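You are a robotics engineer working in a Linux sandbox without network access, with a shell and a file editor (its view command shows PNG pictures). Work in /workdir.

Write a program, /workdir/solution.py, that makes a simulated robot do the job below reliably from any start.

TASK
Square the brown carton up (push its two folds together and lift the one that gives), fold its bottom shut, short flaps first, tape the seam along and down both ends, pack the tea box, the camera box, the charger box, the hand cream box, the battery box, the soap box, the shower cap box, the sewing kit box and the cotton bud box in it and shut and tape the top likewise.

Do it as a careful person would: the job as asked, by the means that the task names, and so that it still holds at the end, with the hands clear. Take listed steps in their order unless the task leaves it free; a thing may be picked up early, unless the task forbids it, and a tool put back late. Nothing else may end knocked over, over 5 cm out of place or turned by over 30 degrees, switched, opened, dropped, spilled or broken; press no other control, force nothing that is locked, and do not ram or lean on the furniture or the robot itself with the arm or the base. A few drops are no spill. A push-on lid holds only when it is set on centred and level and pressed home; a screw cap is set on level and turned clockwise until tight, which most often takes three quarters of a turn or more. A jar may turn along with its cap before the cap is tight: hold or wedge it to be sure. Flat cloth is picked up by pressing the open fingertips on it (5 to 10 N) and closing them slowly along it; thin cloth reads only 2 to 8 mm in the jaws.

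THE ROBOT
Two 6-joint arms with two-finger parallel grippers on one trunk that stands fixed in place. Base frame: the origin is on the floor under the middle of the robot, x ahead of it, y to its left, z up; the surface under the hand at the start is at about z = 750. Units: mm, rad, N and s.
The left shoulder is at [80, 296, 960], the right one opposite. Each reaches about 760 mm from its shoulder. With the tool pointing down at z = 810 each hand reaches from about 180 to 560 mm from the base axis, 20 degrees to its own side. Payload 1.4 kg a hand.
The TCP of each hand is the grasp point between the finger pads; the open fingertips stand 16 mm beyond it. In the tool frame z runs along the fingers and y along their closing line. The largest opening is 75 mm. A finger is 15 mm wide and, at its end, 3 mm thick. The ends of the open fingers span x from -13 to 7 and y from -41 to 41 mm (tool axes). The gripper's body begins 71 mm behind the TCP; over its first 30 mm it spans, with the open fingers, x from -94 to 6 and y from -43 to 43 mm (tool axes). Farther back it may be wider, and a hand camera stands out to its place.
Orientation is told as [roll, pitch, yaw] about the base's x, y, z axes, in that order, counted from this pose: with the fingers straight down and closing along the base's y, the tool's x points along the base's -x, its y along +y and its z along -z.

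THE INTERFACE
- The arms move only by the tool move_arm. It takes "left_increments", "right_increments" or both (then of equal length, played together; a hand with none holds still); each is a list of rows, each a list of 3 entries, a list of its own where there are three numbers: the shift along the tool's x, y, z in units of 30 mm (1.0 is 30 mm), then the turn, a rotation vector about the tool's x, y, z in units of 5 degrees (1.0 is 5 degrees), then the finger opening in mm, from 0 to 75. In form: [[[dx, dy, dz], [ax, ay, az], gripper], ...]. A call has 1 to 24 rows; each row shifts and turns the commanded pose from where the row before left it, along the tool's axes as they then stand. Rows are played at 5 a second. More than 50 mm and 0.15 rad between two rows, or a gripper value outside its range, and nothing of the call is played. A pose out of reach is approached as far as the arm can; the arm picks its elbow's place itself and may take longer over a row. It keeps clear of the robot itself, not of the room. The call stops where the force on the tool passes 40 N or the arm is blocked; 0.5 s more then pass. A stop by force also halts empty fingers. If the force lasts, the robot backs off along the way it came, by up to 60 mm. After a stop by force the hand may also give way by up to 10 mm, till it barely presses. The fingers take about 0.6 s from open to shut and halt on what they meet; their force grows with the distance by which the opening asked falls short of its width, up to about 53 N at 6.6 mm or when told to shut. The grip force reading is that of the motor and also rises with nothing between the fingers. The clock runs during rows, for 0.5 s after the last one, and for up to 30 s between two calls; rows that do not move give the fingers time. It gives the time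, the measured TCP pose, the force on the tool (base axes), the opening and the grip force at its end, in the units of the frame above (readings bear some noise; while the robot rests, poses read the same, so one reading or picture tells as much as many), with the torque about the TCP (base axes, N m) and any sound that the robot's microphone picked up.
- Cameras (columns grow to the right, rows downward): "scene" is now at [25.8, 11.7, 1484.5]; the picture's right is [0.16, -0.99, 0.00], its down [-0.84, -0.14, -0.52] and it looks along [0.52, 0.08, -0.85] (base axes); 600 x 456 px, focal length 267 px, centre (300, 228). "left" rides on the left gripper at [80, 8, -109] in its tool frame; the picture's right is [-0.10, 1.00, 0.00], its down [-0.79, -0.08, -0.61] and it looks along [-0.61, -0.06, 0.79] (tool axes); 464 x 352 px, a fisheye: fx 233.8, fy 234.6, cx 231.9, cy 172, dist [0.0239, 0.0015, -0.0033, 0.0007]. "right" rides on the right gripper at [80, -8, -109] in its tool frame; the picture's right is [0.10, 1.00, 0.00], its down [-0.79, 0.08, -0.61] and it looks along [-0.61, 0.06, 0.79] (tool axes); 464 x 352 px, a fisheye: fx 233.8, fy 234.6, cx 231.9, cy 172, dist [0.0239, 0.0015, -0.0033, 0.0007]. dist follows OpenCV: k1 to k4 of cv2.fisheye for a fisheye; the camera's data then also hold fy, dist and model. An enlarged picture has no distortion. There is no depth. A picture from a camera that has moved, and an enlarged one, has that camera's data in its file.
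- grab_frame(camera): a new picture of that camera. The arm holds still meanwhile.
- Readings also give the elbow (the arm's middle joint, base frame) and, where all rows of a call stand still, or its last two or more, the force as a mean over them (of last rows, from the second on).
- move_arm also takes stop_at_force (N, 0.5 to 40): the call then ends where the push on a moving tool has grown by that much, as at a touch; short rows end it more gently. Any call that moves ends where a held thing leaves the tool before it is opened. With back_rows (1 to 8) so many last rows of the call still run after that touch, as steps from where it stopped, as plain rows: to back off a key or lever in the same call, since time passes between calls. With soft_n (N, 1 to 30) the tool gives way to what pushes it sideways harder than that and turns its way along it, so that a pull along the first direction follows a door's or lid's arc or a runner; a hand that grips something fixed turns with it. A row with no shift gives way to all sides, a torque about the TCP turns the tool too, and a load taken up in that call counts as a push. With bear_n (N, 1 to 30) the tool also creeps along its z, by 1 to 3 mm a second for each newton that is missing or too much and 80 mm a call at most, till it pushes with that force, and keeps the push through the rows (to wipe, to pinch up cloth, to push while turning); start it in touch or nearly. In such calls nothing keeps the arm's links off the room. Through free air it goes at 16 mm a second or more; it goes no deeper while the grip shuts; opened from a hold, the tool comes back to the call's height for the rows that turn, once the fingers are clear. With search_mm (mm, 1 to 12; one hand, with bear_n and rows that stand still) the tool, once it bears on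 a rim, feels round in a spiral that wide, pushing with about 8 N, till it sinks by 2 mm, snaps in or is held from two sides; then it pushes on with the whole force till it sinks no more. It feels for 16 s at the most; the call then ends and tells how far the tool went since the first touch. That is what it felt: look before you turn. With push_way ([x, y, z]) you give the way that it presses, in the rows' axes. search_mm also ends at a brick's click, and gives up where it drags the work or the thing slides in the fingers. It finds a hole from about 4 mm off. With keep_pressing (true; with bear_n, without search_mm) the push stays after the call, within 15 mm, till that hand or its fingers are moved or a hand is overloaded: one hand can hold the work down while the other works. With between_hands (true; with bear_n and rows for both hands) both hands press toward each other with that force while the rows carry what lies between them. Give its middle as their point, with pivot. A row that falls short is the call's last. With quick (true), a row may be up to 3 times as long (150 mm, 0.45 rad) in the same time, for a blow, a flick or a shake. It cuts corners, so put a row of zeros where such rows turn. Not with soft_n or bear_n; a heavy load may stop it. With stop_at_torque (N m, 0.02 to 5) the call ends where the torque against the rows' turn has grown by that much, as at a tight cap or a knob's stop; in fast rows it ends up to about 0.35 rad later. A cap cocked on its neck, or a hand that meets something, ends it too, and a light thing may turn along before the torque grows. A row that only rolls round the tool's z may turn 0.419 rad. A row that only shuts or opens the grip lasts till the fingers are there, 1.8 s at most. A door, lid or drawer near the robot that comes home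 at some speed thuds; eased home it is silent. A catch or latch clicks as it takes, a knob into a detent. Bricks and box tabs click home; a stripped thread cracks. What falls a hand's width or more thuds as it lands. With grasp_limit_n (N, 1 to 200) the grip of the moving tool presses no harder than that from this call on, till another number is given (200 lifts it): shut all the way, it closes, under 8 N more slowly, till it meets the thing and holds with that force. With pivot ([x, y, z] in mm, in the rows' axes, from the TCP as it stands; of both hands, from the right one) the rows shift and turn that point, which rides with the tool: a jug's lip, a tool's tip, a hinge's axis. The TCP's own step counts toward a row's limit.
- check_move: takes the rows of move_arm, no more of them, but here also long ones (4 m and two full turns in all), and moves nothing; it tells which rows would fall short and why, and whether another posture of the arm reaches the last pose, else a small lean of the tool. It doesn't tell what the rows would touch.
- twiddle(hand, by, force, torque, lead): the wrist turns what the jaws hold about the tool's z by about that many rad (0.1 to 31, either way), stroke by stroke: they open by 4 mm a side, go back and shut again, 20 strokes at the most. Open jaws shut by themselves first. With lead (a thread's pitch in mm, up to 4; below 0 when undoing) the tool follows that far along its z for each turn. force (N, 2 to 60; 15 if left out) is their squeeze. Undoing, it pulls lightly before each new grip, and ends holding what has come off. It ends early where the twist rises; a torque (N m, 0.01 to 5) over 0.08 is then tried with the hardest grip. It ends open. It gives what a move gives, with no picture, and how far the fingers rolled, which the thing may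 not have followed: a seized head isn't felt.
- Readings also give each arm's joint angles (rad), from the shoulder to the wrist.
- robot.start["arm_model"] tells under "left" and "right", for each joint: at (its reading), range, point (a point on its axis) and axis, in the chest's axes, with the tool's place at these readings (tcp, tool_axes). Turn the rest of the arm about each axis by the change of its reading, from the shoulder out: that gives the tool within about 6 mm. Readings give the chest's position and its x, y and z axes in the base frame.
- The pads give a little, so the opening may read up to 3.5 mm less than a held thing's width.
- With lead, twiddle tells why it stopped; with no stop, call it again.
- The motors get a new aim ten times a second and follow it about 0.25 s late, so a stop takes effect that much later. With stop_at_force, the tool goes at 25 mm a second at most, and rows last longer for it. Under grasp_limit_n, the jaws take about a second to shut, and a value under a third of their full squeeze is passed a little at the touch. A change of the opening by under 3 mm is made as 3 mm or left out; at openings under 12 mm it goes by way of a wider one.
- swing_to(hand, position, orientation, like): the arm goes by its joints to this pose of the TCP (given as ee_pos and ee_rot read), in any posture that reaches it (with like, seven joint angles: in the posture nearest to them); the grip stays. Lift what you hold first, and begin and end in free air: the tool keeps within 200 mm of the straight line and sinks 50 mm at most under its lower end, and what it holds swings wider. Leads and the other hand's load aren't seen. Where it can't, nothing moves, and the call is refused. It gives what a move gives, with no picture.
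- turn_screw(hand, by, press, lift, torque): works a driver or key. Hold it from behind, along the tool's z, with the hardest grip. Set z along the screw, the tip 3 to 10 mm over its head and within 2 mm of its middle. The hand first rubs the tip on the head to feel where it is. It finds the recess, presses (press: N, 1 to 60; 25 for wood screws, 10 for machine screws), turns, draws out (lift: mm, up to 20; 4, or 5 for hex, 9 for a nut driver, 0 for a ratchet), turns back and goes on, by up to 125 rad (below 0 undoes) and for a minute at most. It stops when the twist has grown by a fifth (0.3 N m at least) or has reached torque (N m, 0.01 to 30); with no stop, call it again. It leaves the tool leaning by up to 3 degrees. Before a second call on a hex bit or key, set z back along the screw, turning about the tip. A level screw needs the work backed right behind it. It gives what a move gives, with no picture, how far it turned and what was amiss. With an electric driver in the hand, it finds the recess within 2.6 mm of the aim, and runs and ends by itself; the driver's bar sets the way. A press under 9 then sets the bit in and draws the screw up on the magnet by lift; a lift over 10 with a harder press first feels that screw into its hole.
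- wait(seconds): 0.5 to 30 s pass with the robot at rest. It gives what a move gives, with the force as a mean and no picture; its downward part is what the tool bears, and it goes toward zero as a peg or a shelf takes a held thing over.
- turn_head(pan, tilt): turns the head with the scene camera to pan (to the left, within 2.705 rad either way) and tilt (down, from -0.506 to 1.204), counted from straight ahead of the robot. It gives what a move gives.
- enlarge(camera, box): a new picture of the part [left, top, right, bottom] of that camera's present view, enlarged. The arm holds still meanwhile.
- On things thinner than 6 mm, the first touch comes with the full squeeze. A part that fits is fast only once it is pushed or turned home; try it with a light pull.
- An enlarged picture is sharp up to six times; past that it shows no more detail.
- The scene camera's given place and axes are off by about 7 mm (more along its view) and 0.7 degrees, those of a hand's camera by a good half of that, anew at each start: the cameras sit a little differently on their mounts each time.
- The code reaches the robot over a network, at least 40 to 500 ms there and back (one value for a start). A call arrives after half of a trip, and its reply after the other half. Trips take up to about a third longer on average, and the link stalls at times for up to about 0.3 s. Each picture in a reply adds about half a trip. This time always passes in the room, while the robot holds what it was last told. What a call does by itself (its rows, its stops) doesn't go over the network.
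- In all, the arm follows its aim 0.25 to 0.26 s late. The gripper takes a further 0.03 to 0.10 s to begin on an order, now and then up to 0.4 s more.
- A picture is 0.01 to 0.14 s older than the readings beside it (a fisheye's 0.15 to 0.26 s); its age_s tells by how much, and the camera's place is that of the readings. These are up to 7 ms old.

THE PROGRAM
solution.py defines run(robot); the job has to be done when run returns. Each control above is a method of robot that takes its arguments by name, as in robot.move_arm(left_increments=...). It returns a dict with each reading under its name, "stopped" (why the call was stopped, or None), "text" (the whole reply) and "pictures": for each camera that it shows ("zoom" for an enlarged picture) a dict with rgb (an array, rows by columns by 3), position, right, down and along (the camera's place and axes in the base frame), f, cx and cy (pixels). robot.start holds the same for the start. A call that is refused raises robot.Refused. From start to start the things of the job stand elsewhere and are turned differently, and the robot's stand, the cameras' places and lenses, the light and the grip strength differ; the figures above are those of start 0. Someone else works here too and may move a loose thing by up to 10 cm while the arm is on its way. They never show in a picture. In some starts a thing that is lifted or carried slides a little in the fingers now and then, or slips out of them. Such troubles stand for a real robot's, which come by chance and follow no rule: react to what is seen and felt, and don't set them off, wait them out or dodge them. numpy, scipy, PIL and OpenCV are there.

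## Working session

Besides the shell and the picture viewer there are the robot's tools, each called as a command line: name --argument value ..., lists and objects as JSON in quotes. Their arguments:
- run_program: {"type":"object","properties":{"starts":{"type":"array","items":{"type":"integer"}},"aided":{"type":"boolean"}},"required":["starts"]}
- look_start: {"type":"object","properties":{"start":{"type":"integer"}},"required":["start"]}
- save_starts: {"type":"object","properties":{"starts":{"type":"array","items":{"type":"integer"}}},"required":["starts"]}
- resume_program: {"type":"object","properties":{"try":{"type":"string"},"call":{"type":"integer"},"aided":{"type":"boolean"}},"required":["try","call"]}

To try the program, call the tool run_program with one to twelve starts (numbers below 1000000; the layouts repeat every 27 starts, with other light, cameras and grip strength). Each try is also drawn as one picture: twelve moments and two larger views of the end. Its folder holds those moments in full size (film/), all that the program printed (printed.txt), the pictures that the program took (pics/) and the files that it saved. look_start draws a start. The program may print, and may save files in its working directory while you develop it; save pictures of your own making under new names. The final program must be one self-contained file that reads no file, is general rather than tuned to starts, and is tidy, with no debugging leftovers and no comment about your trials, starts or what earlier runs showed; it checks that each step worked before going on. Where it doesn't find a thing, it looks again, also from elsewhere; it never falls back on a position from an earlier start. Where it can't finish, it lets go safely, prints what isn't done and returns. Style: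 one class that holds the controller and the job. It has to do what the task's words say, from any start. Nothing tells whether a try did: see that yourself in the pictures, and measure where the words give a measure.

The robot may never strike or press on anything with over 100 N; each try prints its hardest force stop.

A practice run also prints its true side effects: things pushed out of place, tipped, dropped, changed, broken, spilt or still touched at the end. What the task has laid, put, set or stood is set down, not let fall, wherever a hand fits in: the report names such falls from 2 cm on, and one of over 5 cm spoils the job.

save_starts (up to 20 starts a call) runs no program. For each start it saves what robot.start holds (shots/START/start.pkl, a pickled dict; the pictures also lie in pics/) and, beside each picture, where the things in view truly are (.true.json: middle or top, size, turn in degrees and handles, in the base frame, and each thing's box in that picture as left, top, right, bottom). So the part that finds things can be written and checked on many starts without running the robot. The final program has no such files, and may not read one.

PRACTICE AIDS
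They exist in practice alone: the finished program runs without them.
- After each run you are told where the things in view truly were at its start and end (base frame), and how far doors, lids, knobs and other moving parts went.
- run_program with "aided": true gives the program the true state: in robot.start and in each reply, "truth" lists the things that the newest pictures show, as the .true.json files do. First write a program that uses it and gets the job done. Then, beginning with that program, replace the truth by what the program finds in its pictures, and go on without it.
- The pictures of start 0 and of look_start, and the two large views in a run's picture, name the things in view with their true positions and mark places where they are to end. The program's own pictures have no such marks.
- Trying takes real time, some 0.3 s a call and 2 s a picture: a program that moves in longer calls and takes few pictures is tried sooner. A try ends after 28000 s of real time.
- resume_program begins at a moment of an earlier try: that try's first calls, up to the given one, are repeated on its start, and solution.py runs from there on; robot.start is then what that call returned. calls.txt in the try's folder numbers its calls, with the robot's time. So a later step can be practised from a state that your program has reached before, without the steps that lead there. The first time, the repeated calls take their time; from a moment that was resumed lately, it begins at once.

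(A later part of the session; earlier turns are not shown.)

```bash
cd /workdir && cat src/a_head.py src/b_motion.py
```

```text
"""Square up a flat carton, tape its bottom, pack nine boxes in it and tape its top."""
import re
from collections import Counter, namedtuple
from itertools import product

import cv2
import numpy as np
from scipy.optimize import least_squares
from scipy.spatial.transform import Rotation

LEFT, RIGHT = HANDS = ('left', 'right')
SIDE = {LEFT: 1, RIGHT: -1}
X, Y, Z = np.eye(3)
ZERO = np.zeros(3)

# The arms: link lengths, joint ranges, joint stiffness (N mm per rad), frictional lag and play (rad).
UPPER, FORE, CRANK = 264.0, np.hypot(245, 60), np.arctan2(60, 245)
LOW = np.array([-2.58, -1.536, 0.035, -1.536, 0.035, -2.059])
HIGH = np.array([3.02, 2.059, 3.054, 1.536, 3.107, 2.059])
STIFFNESS = np.array([80, 80, 80, 10, 10, 10]) * 1000.0
LAG = np.radians([0.25, 0.66, 0.6, 0.55, 0.45, 0.43])
PLAY = np.radians([0.21, 0.09, 0.02, 0.09, 0.22, 0.11])
TIP = np.array([0, 0, 17.0])
ROLLER = np.array([187.0, 33, 0])
FINGERTIPS = np.array([[4.2, -39.6, 17], [4.2, 39.6, 17]])
TABLE = 750.0
GUN_GRIP = 780.0
LIFT = 58.0
RANGE = 0.987  # A box's edges are found a little inside it, and so it seems too far.

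# The boxes in packing order: length, width and height as they lie.
BOXES = {'tea': (66, 62, 46), 'camera': (66, 50, 45), 'charger': (64, 48, 34), 'hand cream': (68, 36, 36),
         'battery': (60, 45, 28), 'soap': (62, 44, 24), 'shower cap': (56, 42, 24), 'sewing kit': (60, 40, 20),
         'cotton bud': (68, 40, 22)}

# Tints against the table's: the logarithms of red over green, blue over green, and green.
TINTS = {'tea': (0.07, -1.1, 0.25), 'camera': (-0.03, 0.08, -0.95), 'charger': (-0.02, 0.07, 0.41),
         'hand cream': (0.25, 0.06, 0.07), 'battery': (-0.44, 0.59, -0.44), 'soap': (0.03, -0.07, 0.33),
         'shower cap': (-0.33, -0.14, 0.02), 'sewing kit': (0.82, -0.11, -0.77), 'cotton bud': (0.13, 0.36, -0.26)}

Block = namedtuple('Block', 'centre yaw half')
View = namedtuple('View', 'position axes focal middle dist soft sharp clear')
Grasp = namedtuple('Grasp', 'cost hand name p R opening width nearest')


def vec(*parts):
    return np.array(parts, float)


def unit(v):
    return v / np.linalg.norm(v, axis=-1, keepdims=True)


def norm(v):
    return np.linalg.norm(v, axis=-1)


def sin(degrees):
    return np.sin(np.radians(degrees))


def cos(degrees):
    return np.cos(np.radians(degrees))


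def heading(degrees):
    return np.stack([cos(degrees), sin(degrees), 0.0 * degrees], -1)


def bearing(v):
    return np.degrees(np.arctan2(v[1], v[0]))


def wrap(degrees, period=360):
    return (degrees + period / 2) % period - period / 2


def turn(axis, degrees):
    cross = np.cross(np.eye(3), axis)
    return np.eye(3) + np.multiply.outer(sin(degrees), cross) + np.multiply.outer(1 - cos(degrees), cross @ cross)


def rotvec(R):
    return Rotation.from_matrix(R).as_rotvec()


def spin(degrees):
    return Rotation.from_rotvec(degrees, degrees=True).as_matrix()


def tool_axes(fingers, camera):
    """Tool axes from the way the fingers point and the side that the hand camera is on."""
    z = unit(fingers)
    x = unit(camera - z * (z * camera).sum(-1, keepdims=True))
    return np.stack([x, np.cross(z, x), z], -1)


def arm_base(hand):
    return vec(60.2, 300 * SIDE[hand], 960.1)


def forward(hand, q):
    """Joint angles to TCP and tool axes."""
    q = np.moveaxis(np.asarray(q, float), -1, 0)
    side = SIDE[hand]
    swing, fore, pitch = -side * q[0], q[1] + q[2] - CRANK, q[1] + q[2] + q[3] - np.pi / 2
    out = 20 + UPPER * np.sin(q[1]) + FORE * np.sin(fore) + 74 * np.cos(pitch)
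    up = UPPER * np.cos(q[1]) + FORE * np.cos(fore) - 74 * np.sin(pitch)
    wrist = turn(Z, np.degrees(swing)) @ turn(Y, np.degrees(pitch)) @ turn(Z, side * (np.degrees(q[4]) - 90))
    R = wrist @ np.c_[-Z, Y, X] @ turn(Z, -side * np.degrees(q[5]))
    centre = arm_base(hand) + np.stack([out * np.cos(swing), out * np.sin(swing), up], -1)
    return centre + R @ vec(44, 0, 166.3), R


def inverse(hand, p, R):
    """TCP and tool axes to joint angles, with the margin to the nearest limit (below 0: out of reach)."""
    side = SIDE[hand]
    w = p - R @ vec(44, 0, 166.3) - arm_base(hand)
    swing = np.arctan2(w[..., 1], w[..., 0])
    c, s = np.cos(swing), np.sin(swing)
    (xr, xt, xz), (zr, zt, zz) = [(a[..., 0] * c + a[..., 1] * s, a[..., 1] * c - a[..., 0] * s, a[..., 2])
                                  for a in (R[..., 0], R[..., 2])]
    yaw, pitch = np.arcsin(np.clip(zt, -1, 1)), np.arctan2(-zz, zr)
    roll = np.arctan2(xt * np.cos(yaw) - (xr * np.cos(pitch) - xz * np.sin(pitch)) * np.sin(yaw),
                      -xr * np.sin(pitch) - xz * np.cos(pitch))
    out = np.hypot(w[..., 0], w[..., 1]) - 20 - 74 * np.cos(pitch)
    up = w[..., 2] + 74 * np.sin(pitch)
    span = np.hypot(out, up)
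    bend = np.arccos(np.clip((span ** 2 - UPPER ** 2 - FORE ** 2) / (2 * UPPER * FORE), -1, 1))
    shoulder = np.arctan2(out, up) - np.arctan2(FORE * np.sin(bend), UPPER + FORE * np.cos(bend))
    wrist = (pitch - shoulder - bend - CRANK + 1.5 * np.pi) % (2 * np.pi) - np.pi
    q = np.stack([-side * swing, shoulder, bend + CRANK, wrist, np.pi / 2 + side * yaw, -side * roll], -1)
    return q, np.minimum(np.minimum(q - LOW, HIGH - q).min(-1), (UPPER + FORE - span) / 100)


def give(hand, q, force, point):
    """How far the soft joints must be sent beyond q for the tool to exert a force at a point of it."""
    p, R = forward(hand, q[:, None] + np.r_[np.zeros((1, 6)), np.eye(6)] * 1e-4)
    at = p + R @ point
    return ((at[:, 1:] - at[:, :1]) * force[..., None, :]).sum(-1) / 1e-4 / STIFFNESS


_STEPS = np.arange(-72, 73, 6.0)
LEANS = np.stack(np.meshgrid(_STEPS, _STEPS, _STEPS), -1).reshape(-1, 3)
LEANS = LEANS[norm(LEANS) < 75]
LEAN_AXES = spin(LEANS)


def within_reach(hand, points, R, cost=(1, 1, 1), margin=0.06):
    """R, turned as little as lets the fingertips reach all the points (cost weighs the tool's axes)."""
    points = np.reshape(points, (-1, 1, 3))
    if inverse(hand, points[:, 0] - R @ TIP, np.broadcast_to(R, (len(points), 3, 3)))[1].min() >= margin:
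        return R
    options = R @ LEAN_AXES
    room = inverse(hand, points - options @ TIP, options[None])[1].min(0)
    return options[np.argmin(norm(LEANS * cost) + 2000 * np.maximum(margin - room, 0))]


def grid(*axes):
    """Every combination of the values, one row each."""
    return np.stack(np.meshgrid(*axes, indexing='ij'), -1).reshape(-1, len(axes)).astype(float)


def hand_parts(opening):
    """Points on the outside of a hand in its tool frame: the two fingers, the body with the wrist, the camera."""
    depth, share = grid((0, 12, 24, 38, 52, 68), (0, 0.5, 1)).T
    finger = np.c_[6 - (11 + 1.35 * depth) * share, opening / 2 + 3 + depth * (0.33 - 0.18 * share), 17 - depth]
    body = np.r_[grid((-97, -45, 6), (-43, 0, 43), (-60,)), grid((-125, 45), (-45, 45), (-150, -215))]
    return finger, finger * (1, -1, 1), body, grid((72, 104), (-22, 22), (-134, -102))


def gap(block, points):
    """How far points are from an upright cuboid (below 0: inside it)."""
    beyond = np.abs((points - block.centre) @ turn(Z, block.yaw)) - block.half
    return norm(np.maximum(beyond, 0)) + np.minimum(beyond.max(-1), 0)


def way(p=None, R=None, grip=None, force=ZERO):
    """A waypoint of the TCP; None keeps what was. force is what the tool is to exert there."""
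    return p, R, grip, force


def tip_way(p, R, grip=None, force=ZERO):
    return p - R @ TIP, R, grip, force


def loose_way(hand, p, R, grip=None):
    """A waypoint in free air: the tool may lean about its fingertips to get there."""
    return tip_way(p + R @ TIP, within_reach(hand, p + R @ TIP, R), grip)
class Packer:
    """The controller and the job. A step that cannot be done raises RuntimeError."""

    def __init__(self, robot):
        self.robot = robot
        self.reading = robot.start
        self.sounds, self.boxes, self.fixtures, self.tried = [], {}, {}, Counter()
        self.gun, self.upright = None, False
        self.offset = {hand: np.zeros(6) for hand in HANDS}
        self.mount = {camera: np.zeros(6) for camera in (*HANDS, 'scene')}
        self.trim = {hand: np.zeros(6) for hand in HANDS}
        self.felt = {hand: np.zeros(6) for hand in HANDS}
        self.drift = {hand: np.zeros(6) for hand in HANDS}
        self.contact = {hand: TIP for hand in HANDS}
        self.load = {hand: (0.0, ZERO) for hand in HANDS}
        self.sent = {hand: self.read_pose(hand) for hand in HANDS}
        self.want = {hand: way(*self.pose(hand), min(75.0, self.opening(hand))) for hand in HANDS}

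    # ---------------------------------------------------------------- readings

    def call(self, control, **arguments):
        reply = getattr(self.robot, control)(**arguments)
        if 'left_ee_pos' in reply:
            self.reading = reply
        self.sounds += [line for line in reply['text'].split('\n') if line.startswith('heard')]
        return reply

    def read_pose(self, hand):
        R = Rotation.from_euler('xyz', self.reading[hand + '_ee_rot']).as_matrix() @ np.diag([-1.0, 1, -1])
        return vec(*self.reading[hand + '_ee_pos']), R

    def joints(self, hand):
        return inverse(hand, *self.read_pose(hand))[0] + self.offset[hand] + self.felt[hand] - PLAY * self.drift[hand]

    def pose(self, hand):
        return forward(hand, self.joints(hand))

    def opening(self, hand):
        return self.reading[hand + '_opening']

    # ---------------------------------------------------------------- motion

    def filled(self, hand, path):
        ways = [self.want[hand]]
        for step in path if isinstance(path, list) else [path]:
            ways.append(tuple(old if new is None else new for old, new in zip(ways[-1], step)))
        return ways

    def move(self, step=30, by_joints=False, fragile=False, pressing=False, **paths):
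        """Takes the hands through their waypoints together."""
        ways = {hand: self.filled(hand, path) for hand, path in paths.items()}
        rows = {hand: [] for hand in ways}
        for i in range(1, max(map(len, ways.values()))):
            legs = {hand: (w[min(i - 1, len(w) - 1)], w[min(i, len(w) - 1)]) for hand, w in ways.items()}
            count = 1
            for hand, (a, b) in legs.items():
                p, R = forward(hand, self.leg(hand, a, b, 16, by_joints))
                angle = norm(rotvec(R[1:] @ R[:-1].transpose(0, 2, 1))).max()
                count = max(count, 16 * norm(np.diff(p, axis=0)).max() / step, 16 * angle / min(0.13, step / 130),
                            norm(b[3] - a[3]) / 4, 4 * (abs(b[2] - a[2]) > 2))
            count = int(np.ceil(count - 0.01))
            for hand, (a, b) in legs.items():
                q = self.leg(hand, a, b, count, by_joints)
                rows[hand] += [(q[k], b[2], a[3] + (b[3] - a[3]) * k / count) for k in range(1, count + 1)]
        self.play(rows, fragile, pressing)

    def swing(self, step=42, **paths):
        """A longer move through free air, after which what was learnt at the last place no longer holds."""
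        for hand in paths:
            self.trim[hand], self.felt[hand] = np.zeros((2, 6))
        self.move(step, by_joints=True, **paths)

    @staticmethod
    def leg(hand, a, b, count, by_joints):
        share = np.linspace(0, 1, count + 1)[:, None]
        if by_joints:
            q, margin = inverse(hand, np.array([a[0], b[0]]), np.array([a[1], b[1]]))
            q = q[0] + share * (q[1] - q[0])
        else:
            R = a[1] @ Rotation.from_rotvec(share * rotvec(a[1].T @ b[1])).as_matrix()
            q, margin = inverse(hand, a[0] + share * (b[0] - a[0]), R)
        if margin[1:].min() < min(margin[0], 0) - 0.06:
            raise RuntimeError(f'the {hand} hand cannot reach {np.round(b[0])}')
        return np.clip(q, LOW, HIGH)

    def aims(self, hand, rows):
        """The poses to command for rows of (joints, grip, force), allowing for softness and friction."""
        q = np.array([row[0] for row in rows])
        weight, centre = self.load[hand]
        extra = give(hand, q, np.array([row[2] for row in rows]), self.contact[hand])
        extra += give(hand, q, weight * Z, centre) + self.trim[hand] - self.offset[hand] - self.felt[hand]
        last = inverse(hand, *self.want[hand][:2])[0]
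        for i, now in enumerate(q):
            self.drift[hand] = np.clip(self.drift[hand] + (now - last) / 0.003, -1, 1)
            extra[i] += (LAG + PLAY) * self.drift[hand]
            last = now
        return list(zip(*forward(hand, np.clip(q + extra, LOW + 0.003, HIGH - 0.003))))

    def play(self, rows, fragile, pressing):
        """Sends rows to the arms. A lost grip ends it only if fragile, a jolt only if not pressing."""
        total = len(next(iter(rows.values())))
        done = stops = 0
        while done < total:
            part = {hand: rows[hand][done:done + 20] for hand in rows}
            aims = {hand: self.aims(hand, part[hand]) for hand in part}
            steps, source = self.increments(aims, part)
            for first in range(0, len(source), 24):
                reply = self.call('move_arm', **{hand + '_increments': steps[hand][first:first + 24] for hand in part})
                short = re.findall(r'(left|right) hand out of reach.*?row (\d+).*?short by ([\d.]+) mm', reply['text'])
                halt = re.search(r'row (\d+)', reply['stopped'] or '')
                row = int(halt[1]) if halt else int(short[0][1]) if short else 24
                last = source[min(first + row, len(source)) - 1]
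                if short or reply['stopped']:
                    break
            for hand in part:
                q, grip, force = part[hand][last]
                self.want[hand] = (*forward(hand, q), grip, force)
                self.sent[hand] = aims[hand][last]
            done += last + 1
            if reply['stopped']:
                stops += 1
                self.sent = {hand: self.read_pose(hand) for hand in HANDS}
                harmless = not fragile if 'left the tool' in reply['stopped'] else pressing and 'force' in reply['stopped']
                if stops > 3 or not harmless:
                    self.halt(reply['stopped'].split(';')[0])
                for hand in HANDS:
                    rows.setdefault(hand, [(inverse(hand, *self.want[hand][:2])[0], *self.want[hand][2:])] * total)
                done -= 1
            elif short:
                for hand, _, _ in short:
                    extra = inverse(hand, *self.sent[hand])[0] - part[hand][last][0]
                    self.sent[hand] = forward(hand, self.joints(hand) + extra)
                if max(float(gap) for _, _, gap in short) > 25:
                    self.halt('a hand could not get there')

    def halt(self, reason):
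        for hand in HANDS:
            self.want[hand] = way(*self.pose(hand), self.want[hand][2])
        raise RuntimeError(reason)

    def increments(self, aims, rows):
        """Commanded poses as rows of move_arm, split where too long, and the pose that each row leads to."""
        steps, source, last = {hand: [] for hand in aims}, [], dict(self.sent)
        for i in range(len(next(iter(aims.values())))):
            gaps = {hand: (aims[hand][i][0] - last[hand][0], rotvec(last[hand][1].T @ aims[hand][i][1]))
                    for hand in aims}
            count = int(max(max(norm(shift) / 49, norm(twist) / 0.148) for shift, twist in gaps.values())) + 1
            source += [i] * count
            for hand, (shift, twist) in gaps.items():
                for k in range(count):
                    R = last[hand][1] @ Rotation.from_rotvec(twist * k / count).as_matrix()
                    steps[hand].append([(R.T @ shift / count / 30).tolist(),
                                        (np.degrees(twist) / count / 5).tolist(), float(rows[hand][i][1])])
                last[hand] = aims[hand][i]
        return steps, source

    def miss(self, hand):
        """From where the hand's working point is to where it is wanted."""
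        (p, R), (q, Q) = self.pose(hand), self.want[hand][:2]
        return q - p + (Q - R) @ self.contact[hand]

    def settle(self, *hands, tolerance=2.5):
        """Trims the commands of hands in free air until they read where they are wanted."""
        for _ in range(3):
            off = [hand for hand in hands if norm(self.miss(hand)) > tolerance]
            if not off:
                return
            for hand in off:
                miss = inverse(hand, *self.want[hand][:2])[0] - self.joints(hand)
                self.trim[hand] = np.clip(self.trim[hand] + 0.9 * miss, -0.08, 0.08)
            self.move(**dict.fromkeys(off, way()))

    def feel(self, hand, normal, limit=15):
        """Corrects a hand's readings by the face that it presses on, which is where the hand is wanted."""
        p, R = self.pose(hand)
        shift = normal * np.clip(self.miss(hand) @ normal, -limit, limit)
        self.felt[hand] = self.felt[hand] + inverse(hand, p + shift, R)[0] - inverse(hand, p, R)[0]

    def shifted(self, hand, shift, grip=None):
        return way(self.want[hand][0] + shift, None, grip)

    def withdrawn(self, hand, distance):
        p, R = self.want[hand][:2]
        return loose_way(hand, p - distance * R[:, 2], R)

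    def relax(self):
        """Takes the strain out of both arms: they are to stay where they are."""
        self.move(**{hand: way(*self.pose(hand)) for hand in HANDS})
```

```bash
cd /workdir && cat src/c_look.py src/a_wcarton.py
```

```text
    # ---------------------------------------------------------------- looking

    def view_of(self, camera, picture):
        """The picture with its camera's corrected pose, and the robot marked as hiding things."""
        view, mount = make_view(picture), self.mount[camera]
        if camera == 'scene':
            view = view._replace(position=view.position + view.axes @ mount[:3], axes=view.axes @ spin(mount[3:]))
        else:
            (read_p, read_R), (p, R) = self.read_pose(camera), self.pose(camera)
            view = view._replace(position=p + R @ (read_R.T @ (view.position - read_p) + mount[:3]),
                                 axes=R @ spin(mount[3:]) @ read_R.T @ view.axes)
        for hand in HANDS:
            p, R = self.pose(hand)
            finger, other, body, camera_part = hand_parts(self.opening(hand))
            for part in finger, other, grid((-97, 0), (-75, 75), (-62, -90)):
                hide(view, p + part @ R.T)
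            if hand != camera:
                ball = unit(grid(*[(-1, -0.4, 0.4, 1)] * 3)) * 55
                wrist, elbow = p - R @ vec(44, 0, 200), vec(*self.reading[hand + '_elbow'])
                for part in (p + body @ R.T, p + np.r_[camera_part, [(0, 0, -120)]] @ R.T,
                             np.r_[wrist + ball, elbow + ball], np.r_[elbow + ball, arm_base(hand) + ball]):
                    hide(view, part)
        return view

    def look(self, camera):
        return self.view_of(camera, self.call('grab_frame', camera=camera)['pictures'][camera])

    def zoom(self, centre, radius):
        """The head camera's enlarged view of a place."""
        whole = 2 * self.head.middle + 1
        half = whole / whole[0] * min(self.head.focal[0] * radius / norm(centre - self.head.position) * 1.35, whole[0] / 2)
        middle = np.clip(project(self.head, centre), half, whole - half)
        reply = self.call('enlarge', camera='scene', box=[int(edge) for edge in (*(middle - half), *(middle + half))])
        return self.view_of('scene', reply['pictures']['zoom'])

    def find_boxes(self, names):
        """Finds boxes in the head camera's enlarged views: where they were, lying anywhere, or tipped over."""
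        def weigh(name, box, score):
            best[name] = max(best[name], (box, score), key=lambda match: match[1])

        best = dict.fromkeys(names, (None, 0))
        for attempt in range(3):
            views = [self.zoom(vec(*place, TABLE), 270 + 50 * attempt) for place in ((480, 270), (560, -110))]
            for view, name in product(views, names):
                if name in self.boxes:
                    box, score = fit_box(view, self.boxes[name], (5, 5, 0, 5))
                    weigh(name, box, 1.25 * score * likeness(view, name, box, self.table_tint))
            for view, name, side in product(views, names, range(3 if attempt else 1)):
                if best[name][1] < 1.4:
                    box, score = find_box(view, name, np.roll(BOXES[name], side) / 2, self.table, self.table_tint)
                    weigh(name, box, score * (0.85 if side else 1))
            missing = [name for name in names if best[name][1] < 0.9]
            if not missing:
                return {name: best[name][0] for name in names}
            self.park(aside=(60, -60, 0)[attempt])
        raise RuntimeError('cannot find the ' + ', '.join(missing) + ' box')

    def see_carton(self, stance, guess, spread):
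        """Finds the carton near the guess (x, y, yaw, shear, four folds) and sets the frame by it."""
        x, spread = np.insert(vec(*guess), 2, TABLE), np.insert(vec(*spread), 2, 0)
        for attempt in range(3):
            view = self.zoom(carton_panels(x[None], stance).mean((0, 1, 2)), 200 + 2 * spread[0])
            found, inside, around = fit_carton(view, brownness(view, self.table_tint), stance, x, spread)
            self.report_carton(stance, x, found, inside, around)
            if inside > 0.85 and around < 0.2 and norm(found[:2] - x[:2]) < 60:
                break
            x[:2], spread[[0, 1, 3]] = found[:2], (45, 45, 15)
        else:
            raise RuntimeError('cannot make out the carton')
        (lying, shut), self.shear, self.folds = stance, found[4], found[5:]
        shift = -85 * cos(self.shear) * heading(found[3] - 90) if lying else (98.6 if shut else 182.6) * Z
        self.set_frame(found[:3] + shift, found[3])

    def see_standing(self, folds, doubt, moved=12):
        """Finds the standing carton again; folds and their doubt are those of the left, right, front and back flaps."""
        self.see_carton((False, self.upright), (*self.origin[:2], self.yaw, 90, *folds),
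                        (moved, moved, moved / 2.5, 0 if self.upright else 5, *np.broadcast_to(doubt, 4)))

    def see_flat(self, centre, spread):
        self.see_carton((True, False), (*centre[:2], 0, 2, 0, 0, 0, 0), (spread, spread, 18, 0, 0, 0, 0, 0))
        self.flat = self.fixtures['flat'] = Block(self.at(85, 0, 0), self.yaw, vec(136, 205, 12))

    def take_stock(self):
        """Finds the boxes and the carton, and calibrates the arms and cameras on the boxes."""
        self.swing(**{hand: loose_way(hand, np.r_[p[:2], 1040], R) for hand, (p, R, _, _) in self.want.items()})
        self.park()
        self.call('turn_head', pan=0, tilt=1.0)
        self.head = self.look('scene')
        self.table, self.table_tint = find_table(self.head)
        self.boxes = self.find_boxes(list(BOXES))
        self.see_flat(vec(450, -170), 80)
        ahead, left = heading(self.table.yaw), heading(self.table.yaw + 90)
        middle = self.table.centre + (self.origin @ left) * left
        self.fixtures['leaflet'] = Block(middle + 275 * ahead, self.table.yaw, vec(50, 220, 300))
        self.fixtures['wall'] = Block(middle + 630 * left, self.table.yaw, vec(600, 50, 600))
        self.calibrate({hand: self.survey(hand) for hand in HANDS})
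        self.see_flat(self.flat.centre, 15)
        self.lane = np.clip(self.origin[1] - 30, -130, -75)

    # ---------------------------------------------------------------- calibration

    def vantage(self, hand, pitch, roll):
        """The pose with that wrist from which the hand's camera sees most of the boxes near by."""
        p = grid(np.arange(340, 620, 30), SIDE[hand] * np.arange(-30, 330, 30), (915,))
        out = heading(bearing((p - arm_base(hand)).T))
        R = tool_axes(out * cos(pitch) - Z * sin(pitch), -out) @ turn(Z, roll * SIDE[hand])
        local = (np.array([box.centre for box in self.boxes.values()]) - p[:, None]) @ R - vec(80, 0, -109)
        tilt, aside = np.degrees(np.arctan2(-local[..., 0], local[..., 2])), np.abs(unit(local)[..., 1])
        worth = (tilt > 2) * (tilt < 45) * (aside < 0.65) * np.where(tilt > 28, 0.4, 1) * 300 / np.maximum(norm(local), 260)
        best = np.argmax(worth.sum(1) - 0.1 * self.awkwardness(hand, '', p, R, 75)[0])
        return way(p[best], R[best], 75)

    def sightings(self, view):
        """Where the boxes in a hand camera's view are, as the camera's present pose has it."""
        def outline(box):
            return box.centre + EDGES[:, ::3].reshape(-1, 3) * box.half @ turn(Z, -box.yaw)

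        def open_to_view(name, box):
            rays = outline(box) + np.linspace(0, 0.5, 12)[:, None, None] * (view.position - outline(box))
            free = np.min([gap(other, rays).min(0) for key, other in self.boxes.items() if key != name], 0) > 0
            return (free * sample(view.clear, project(view, outline(box)))).mean()

        def score(x, reach):
            Q = spin(x[:, :3])
            return sum(box_score(view, box.half, view.position + x[:, 3:] + Q @ (box.centre - view.position),
                                 Q @ turn(Z, box.yaw), reach) for box in near.values())

        near = {name: box for name, box in self.boxes.items()
                if norm(box.centre - view.position) < 480 and open_to_view(name, box) > 0.5}
        if len(near) < 2:
            return {}
        x = climb(score, np.zeros(6), (2.5, 2.5, 2.5, 8, 8, 6), 20, 240)[0]
        Q = spin(x[:3])
        given, view = view, view._replace(position=view.position - Q.T @ x[3:], axes=Q.T @ view.axes)
        fits = {name: fit_box(view, box, (3, 3, 3, 3)) for name, box in near.items() if open_to_view(name, box) > 0.8}
        return {name: given.position + Q @ (box.centre - view.position) for name, (box, score) in fits.items() if score > 1}

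    def survey(self, hand):
        """What the hand's camera sees of the boxes and of its own fingertips, in the tool frame."""
        seen, views = [], []
        for pitch, roll in (80, 0), (72, -85), (52, 0), (66, 70):
            self.swing(**{hand: self.vantage(hand, pitch, roll)})
            view, (p, R) = self.look(hand), self.pose(hand)
            views.append(view.sharp[..., 2])
            seen += [(self.joints(hand), name, RANGE * (point - view.position) @ R) for name, point in self.sightings(view).items()]
        guesses = project(view, p + FINGERTIPS @ R.T)
        pixels = np.array([fingertip_pixel(np.max(views, 0), guess) for guess in guesses])
        tips = sight(view, pixels) @ view.axes.T @ R if abs(np.diff((pixels - guesses)[:, 1])) < 6 else np.zeros((2, 3))
        self.park(hand)
        return seen, tips, (view.position - p) @ R

    def calibrate(self, surveys):
        """Finds the errors of the joints' readings and of the three cameras' mounts."""
        def boxes(error):
            eye, rays = self.head.position + self.head.axes @ error[:3], centres - self.head.position
            rays = rays @ self.head.axes @ spin(error[3:]).T @ self.head.axes.T
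            return dict(zip(self.boxes, eye + rays * (centres[:, 2:] - eye[2]) / rays[:, 2:]))

        def residuals(x):
            places, parts = boxes(x[:6]), []
            for hand, error in zip(HANDS, x[6:].reshape(2, 12)):
                seen, tips, eye = surveys[hand]
                joints, names, rays = map(np.array, zip(*seen))
                p, R = forward(hand, joints + np.radians(error[:6]))
                eye, rays = eye + error[6:9], rays @ spin(error[9:]).T
                miss = np.einsum('nji,nj->ni', R, [places[name] for name in names] - p) - eye - rays
                miss -= 0.75 * unit(rays) * (miss * unit(rays)).sum(1, keepdims=True)
                parts += [miss * 90 / norm(rays)[:, None], 2 * np.cross(FINGERTIPS - eye, tips @ spin(error[9:]).T)]
            return np.concatenate(parts)

        centres = np.array([box.centre for box in self.boxes.values()])
        x = refine(residuals, vec(4, 4, 9, *[0.4] * 3, *[0.45, 0.6, 0.8, 1.3, 1.3, 1.6, 5, 3, 6, 0.3, 0.3, 0.3] * 2))
        if np.median(norm(residuals(x))) > 2:
            raise RuntimeError('the cameras do not agree on where the boxes are')
        self.mount['scene'] = x[:6]
        self.boxes = {name: self.boxes[name]._replace(centre=centre) for name, centre in boxes(x[:6]).items()}
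        for hand, error in zip(HANDS, x[6:].reshape(2, 12)):
            self.offset[hand], self.mount[hand] = np.radians(error[:6]), error[6:]
            self.want[hand] = way(*self.pose(hand), self.want[hand][2])


def carton_panels(x, stance):
    """The corners of the walls and flaps for rows of (x, y, z, yaw, shear, the four folds at the open end)."""
    lying, shut = stance
    u, v = heading(x[:, 3] - 90), heading(x[:, 3])
    mouth, across = (-v, Z + 0 * v) if lying else (Z + 0 * v, v)
    shear = x[:, 4:5]
    slant = u * cos(shear) + across * sin(shear)
    middle = x[:, :3] + Z * (5 + 84 * np.abs(sin(shear)) if lying else 52 if shut else 136)
    square = (u * sin(shear) - across * cos(shear))
    panels = []
    for i, (along, half, out, apart) in enumerate(((slant, 85, -square, -120 * u), (slant, 85, square, 120 * u),
                                                   (u, 120, -across, -85 * slant), (u, 120, across, 85 * slant))):
        centre, (height, inset) = middle + apart + 2.5 * out, (46.6, 5) if i < 2 else (51, 2)
        strips = [(centre - height * mouth, centre + height * mouth, half + 1)]
        for end, fold in (1, x[:, 5 + i, None]), (-1, 90.0 * shut):
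            hinge = centre + end * height * mouth
            strips.append((hinge, hinge + (136 - height) * (end * mouth * cos(fold) - out * sin(fold)), half - inset))
        panels += [np.stack([a - w * along, a + w * along, b + w * along, b - w * along], 1) for a, b, w in strips]
    return np.stack(panels, 1)


def _segments():
    """Short stretches of all panels' edges, as weights of the panels' corners."""
    corners, found = np.eye(48).reshape(12, 4, 48), []
    for panel, side in grid(range(12), range(4)).astype(int):
        if side or panel % 3:
            share = np.linspace(0.04, 0.96, 10 if side % 2 else 20).reshape(-1, 5, 1)
            found += list(corners[panel, side] * (1 - share) + corners[panel, (side + 1) % 4] * share)
    return np.array(found)


SEGMENTS = _segments()


def unhidden(eye, points, panels):
    """Which points no panel hides from the eye."""
    frame = np.stack([panels[:, 1] - panels[:, 0], panels[:, 3] - panels[:, 0]], -1)
    normal = unit(np.cross(frame[..., 0], frame[..., 1]))
    inward = np.linalg.inv(np.concatenate([frame, normal[..., None]], -1))
    start, end = (np.einsum('kij,...kj->...ki', inward, p[..., None, :] - panels[:, 0]) for p in (eye, points))
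    crossing = start + (end - start) * (start[..., 2:] / (start[..., 2:] - end[..., 2:] + 1e-9))
    covers = (start[..., 2] * end[..., 2] < 0) & (np.abs(end[..., 2]) > 3) & (np.abs(crossing[..., :2] - 0.5) < 0.52).all(-1)
    return ~covers.any(-1)


def snap(view, lines, x, start, spread, reach):
    """Moves the parameters x so that the lines(x) come to lie on edges within reach pixels of them."""
    probes = np.eye(len(x)) * 0.1
    pixels = project(view, lines(x + np.r_[probes[:1] * 0, probes]))
    normal = unit(pixels[0, :, -1] - pixels[0, :, 0] + 1e-6)[:, ::-1] * (1, -1)
    slopes = ((pixels[1:] - pixels[0]).mean(2) * normal).sum(-1).T / 0.1 * spread
    offsets = np.arange(-reach - 1, reach + 1.1, 0.5)
    band = pixels[0][:, None] + offsets[:, None, None] * normal[:, None, None]
    profile, seen = sample(view.sharp, band).mean(2), sample(view.clear, band).min((1, 2)) > 0.99
    strength = contrast(profile[:, 4:] - profile[:, :-4]) * np.exp(-(offsets[2:-2] / reach) ** 2 / 2) * seen[:, None]
    offset, trust = offsets[2:-2][strength.argmax(1)], np.maximum(strength.max(1) - 0.2, 0)
    step = np.zeros(len(x))
    for scale in reach, reach / 2, 1.2, 1.2:
        weight = trust / (1 + ((offset - slopes @ step) / scale) ** 2)
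        step = np.linalg.lstsq(np.r_[slopes * weight[:, None], np.eye(len(x))],
                               np.r_[offset * weight, (start - x) / spread], rcond=None)[0]
    return x + step * spread


def fit_carton(view, brown, stance, start, spread):
    """The carton's parameters that match the picture, first by its brown area, then by its edges.

    Also gives how much of it is brown and how much brown lies just outside it."""
    def cover(corners):
        mask = np.zeros(small.shape, np.uint8)
        for panel in np.clip(corners * 4, -9000, 9000).astype(np.int32):
            cv2.fillConvexPoly(mask, panel, 1, shift=4)
        return mask

    def area_score(tries, _):
        areas = [small[cover(corners) > 0].sum() for corners in project(view, carton_panels(tries, stance))]
        return areas - 3 * norm((tries - start) / spread) ** 2

    def lines(tries):
        return (segments.reshape(-1, 48) @ carton_panels(tries, stance).reshape(-1, 48, 3)).reshape(len(tries), -1, 5, 3)

    start, spread = vec(*start), vec(*spread) + 0.01
    small = ((brown - 0.5) * view.clear)[::4, ::4]
    x = climb(area_score, start, spread, 16, 150)[0]
    for reach in 12, 9, 6, 4, 3, 2:
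        panels = carton_panels(x[None], stance)[0]
        segments = SEGMENTS[unhidden(view.position, SEGMENTS @ panels.reshape(48, 3), panels).all(1)]
        x = snap(view, lines, x, start, spread, reach)
    inside = cover(project(view, panels))
    around = cv2.dilate(inside, np.ones((9, 9))) - cv2.dilate(inside, np.ones((3, 3)))
    return x, (small[inside > 0] > 0).sum() / max((small[inside > 0] != 0).sum(), 1), (small[around > 0] > 0).mean()


def brownness(view, table_tint):
    red, blue = np.moveaxis(view.sharp[..., :2] - table_tint, -1, 0)
    return (red > 0.1) & (red < 0.48) & (np.abs(blue + 1.35 * red) < 0.04 + 0.4 * red)
```

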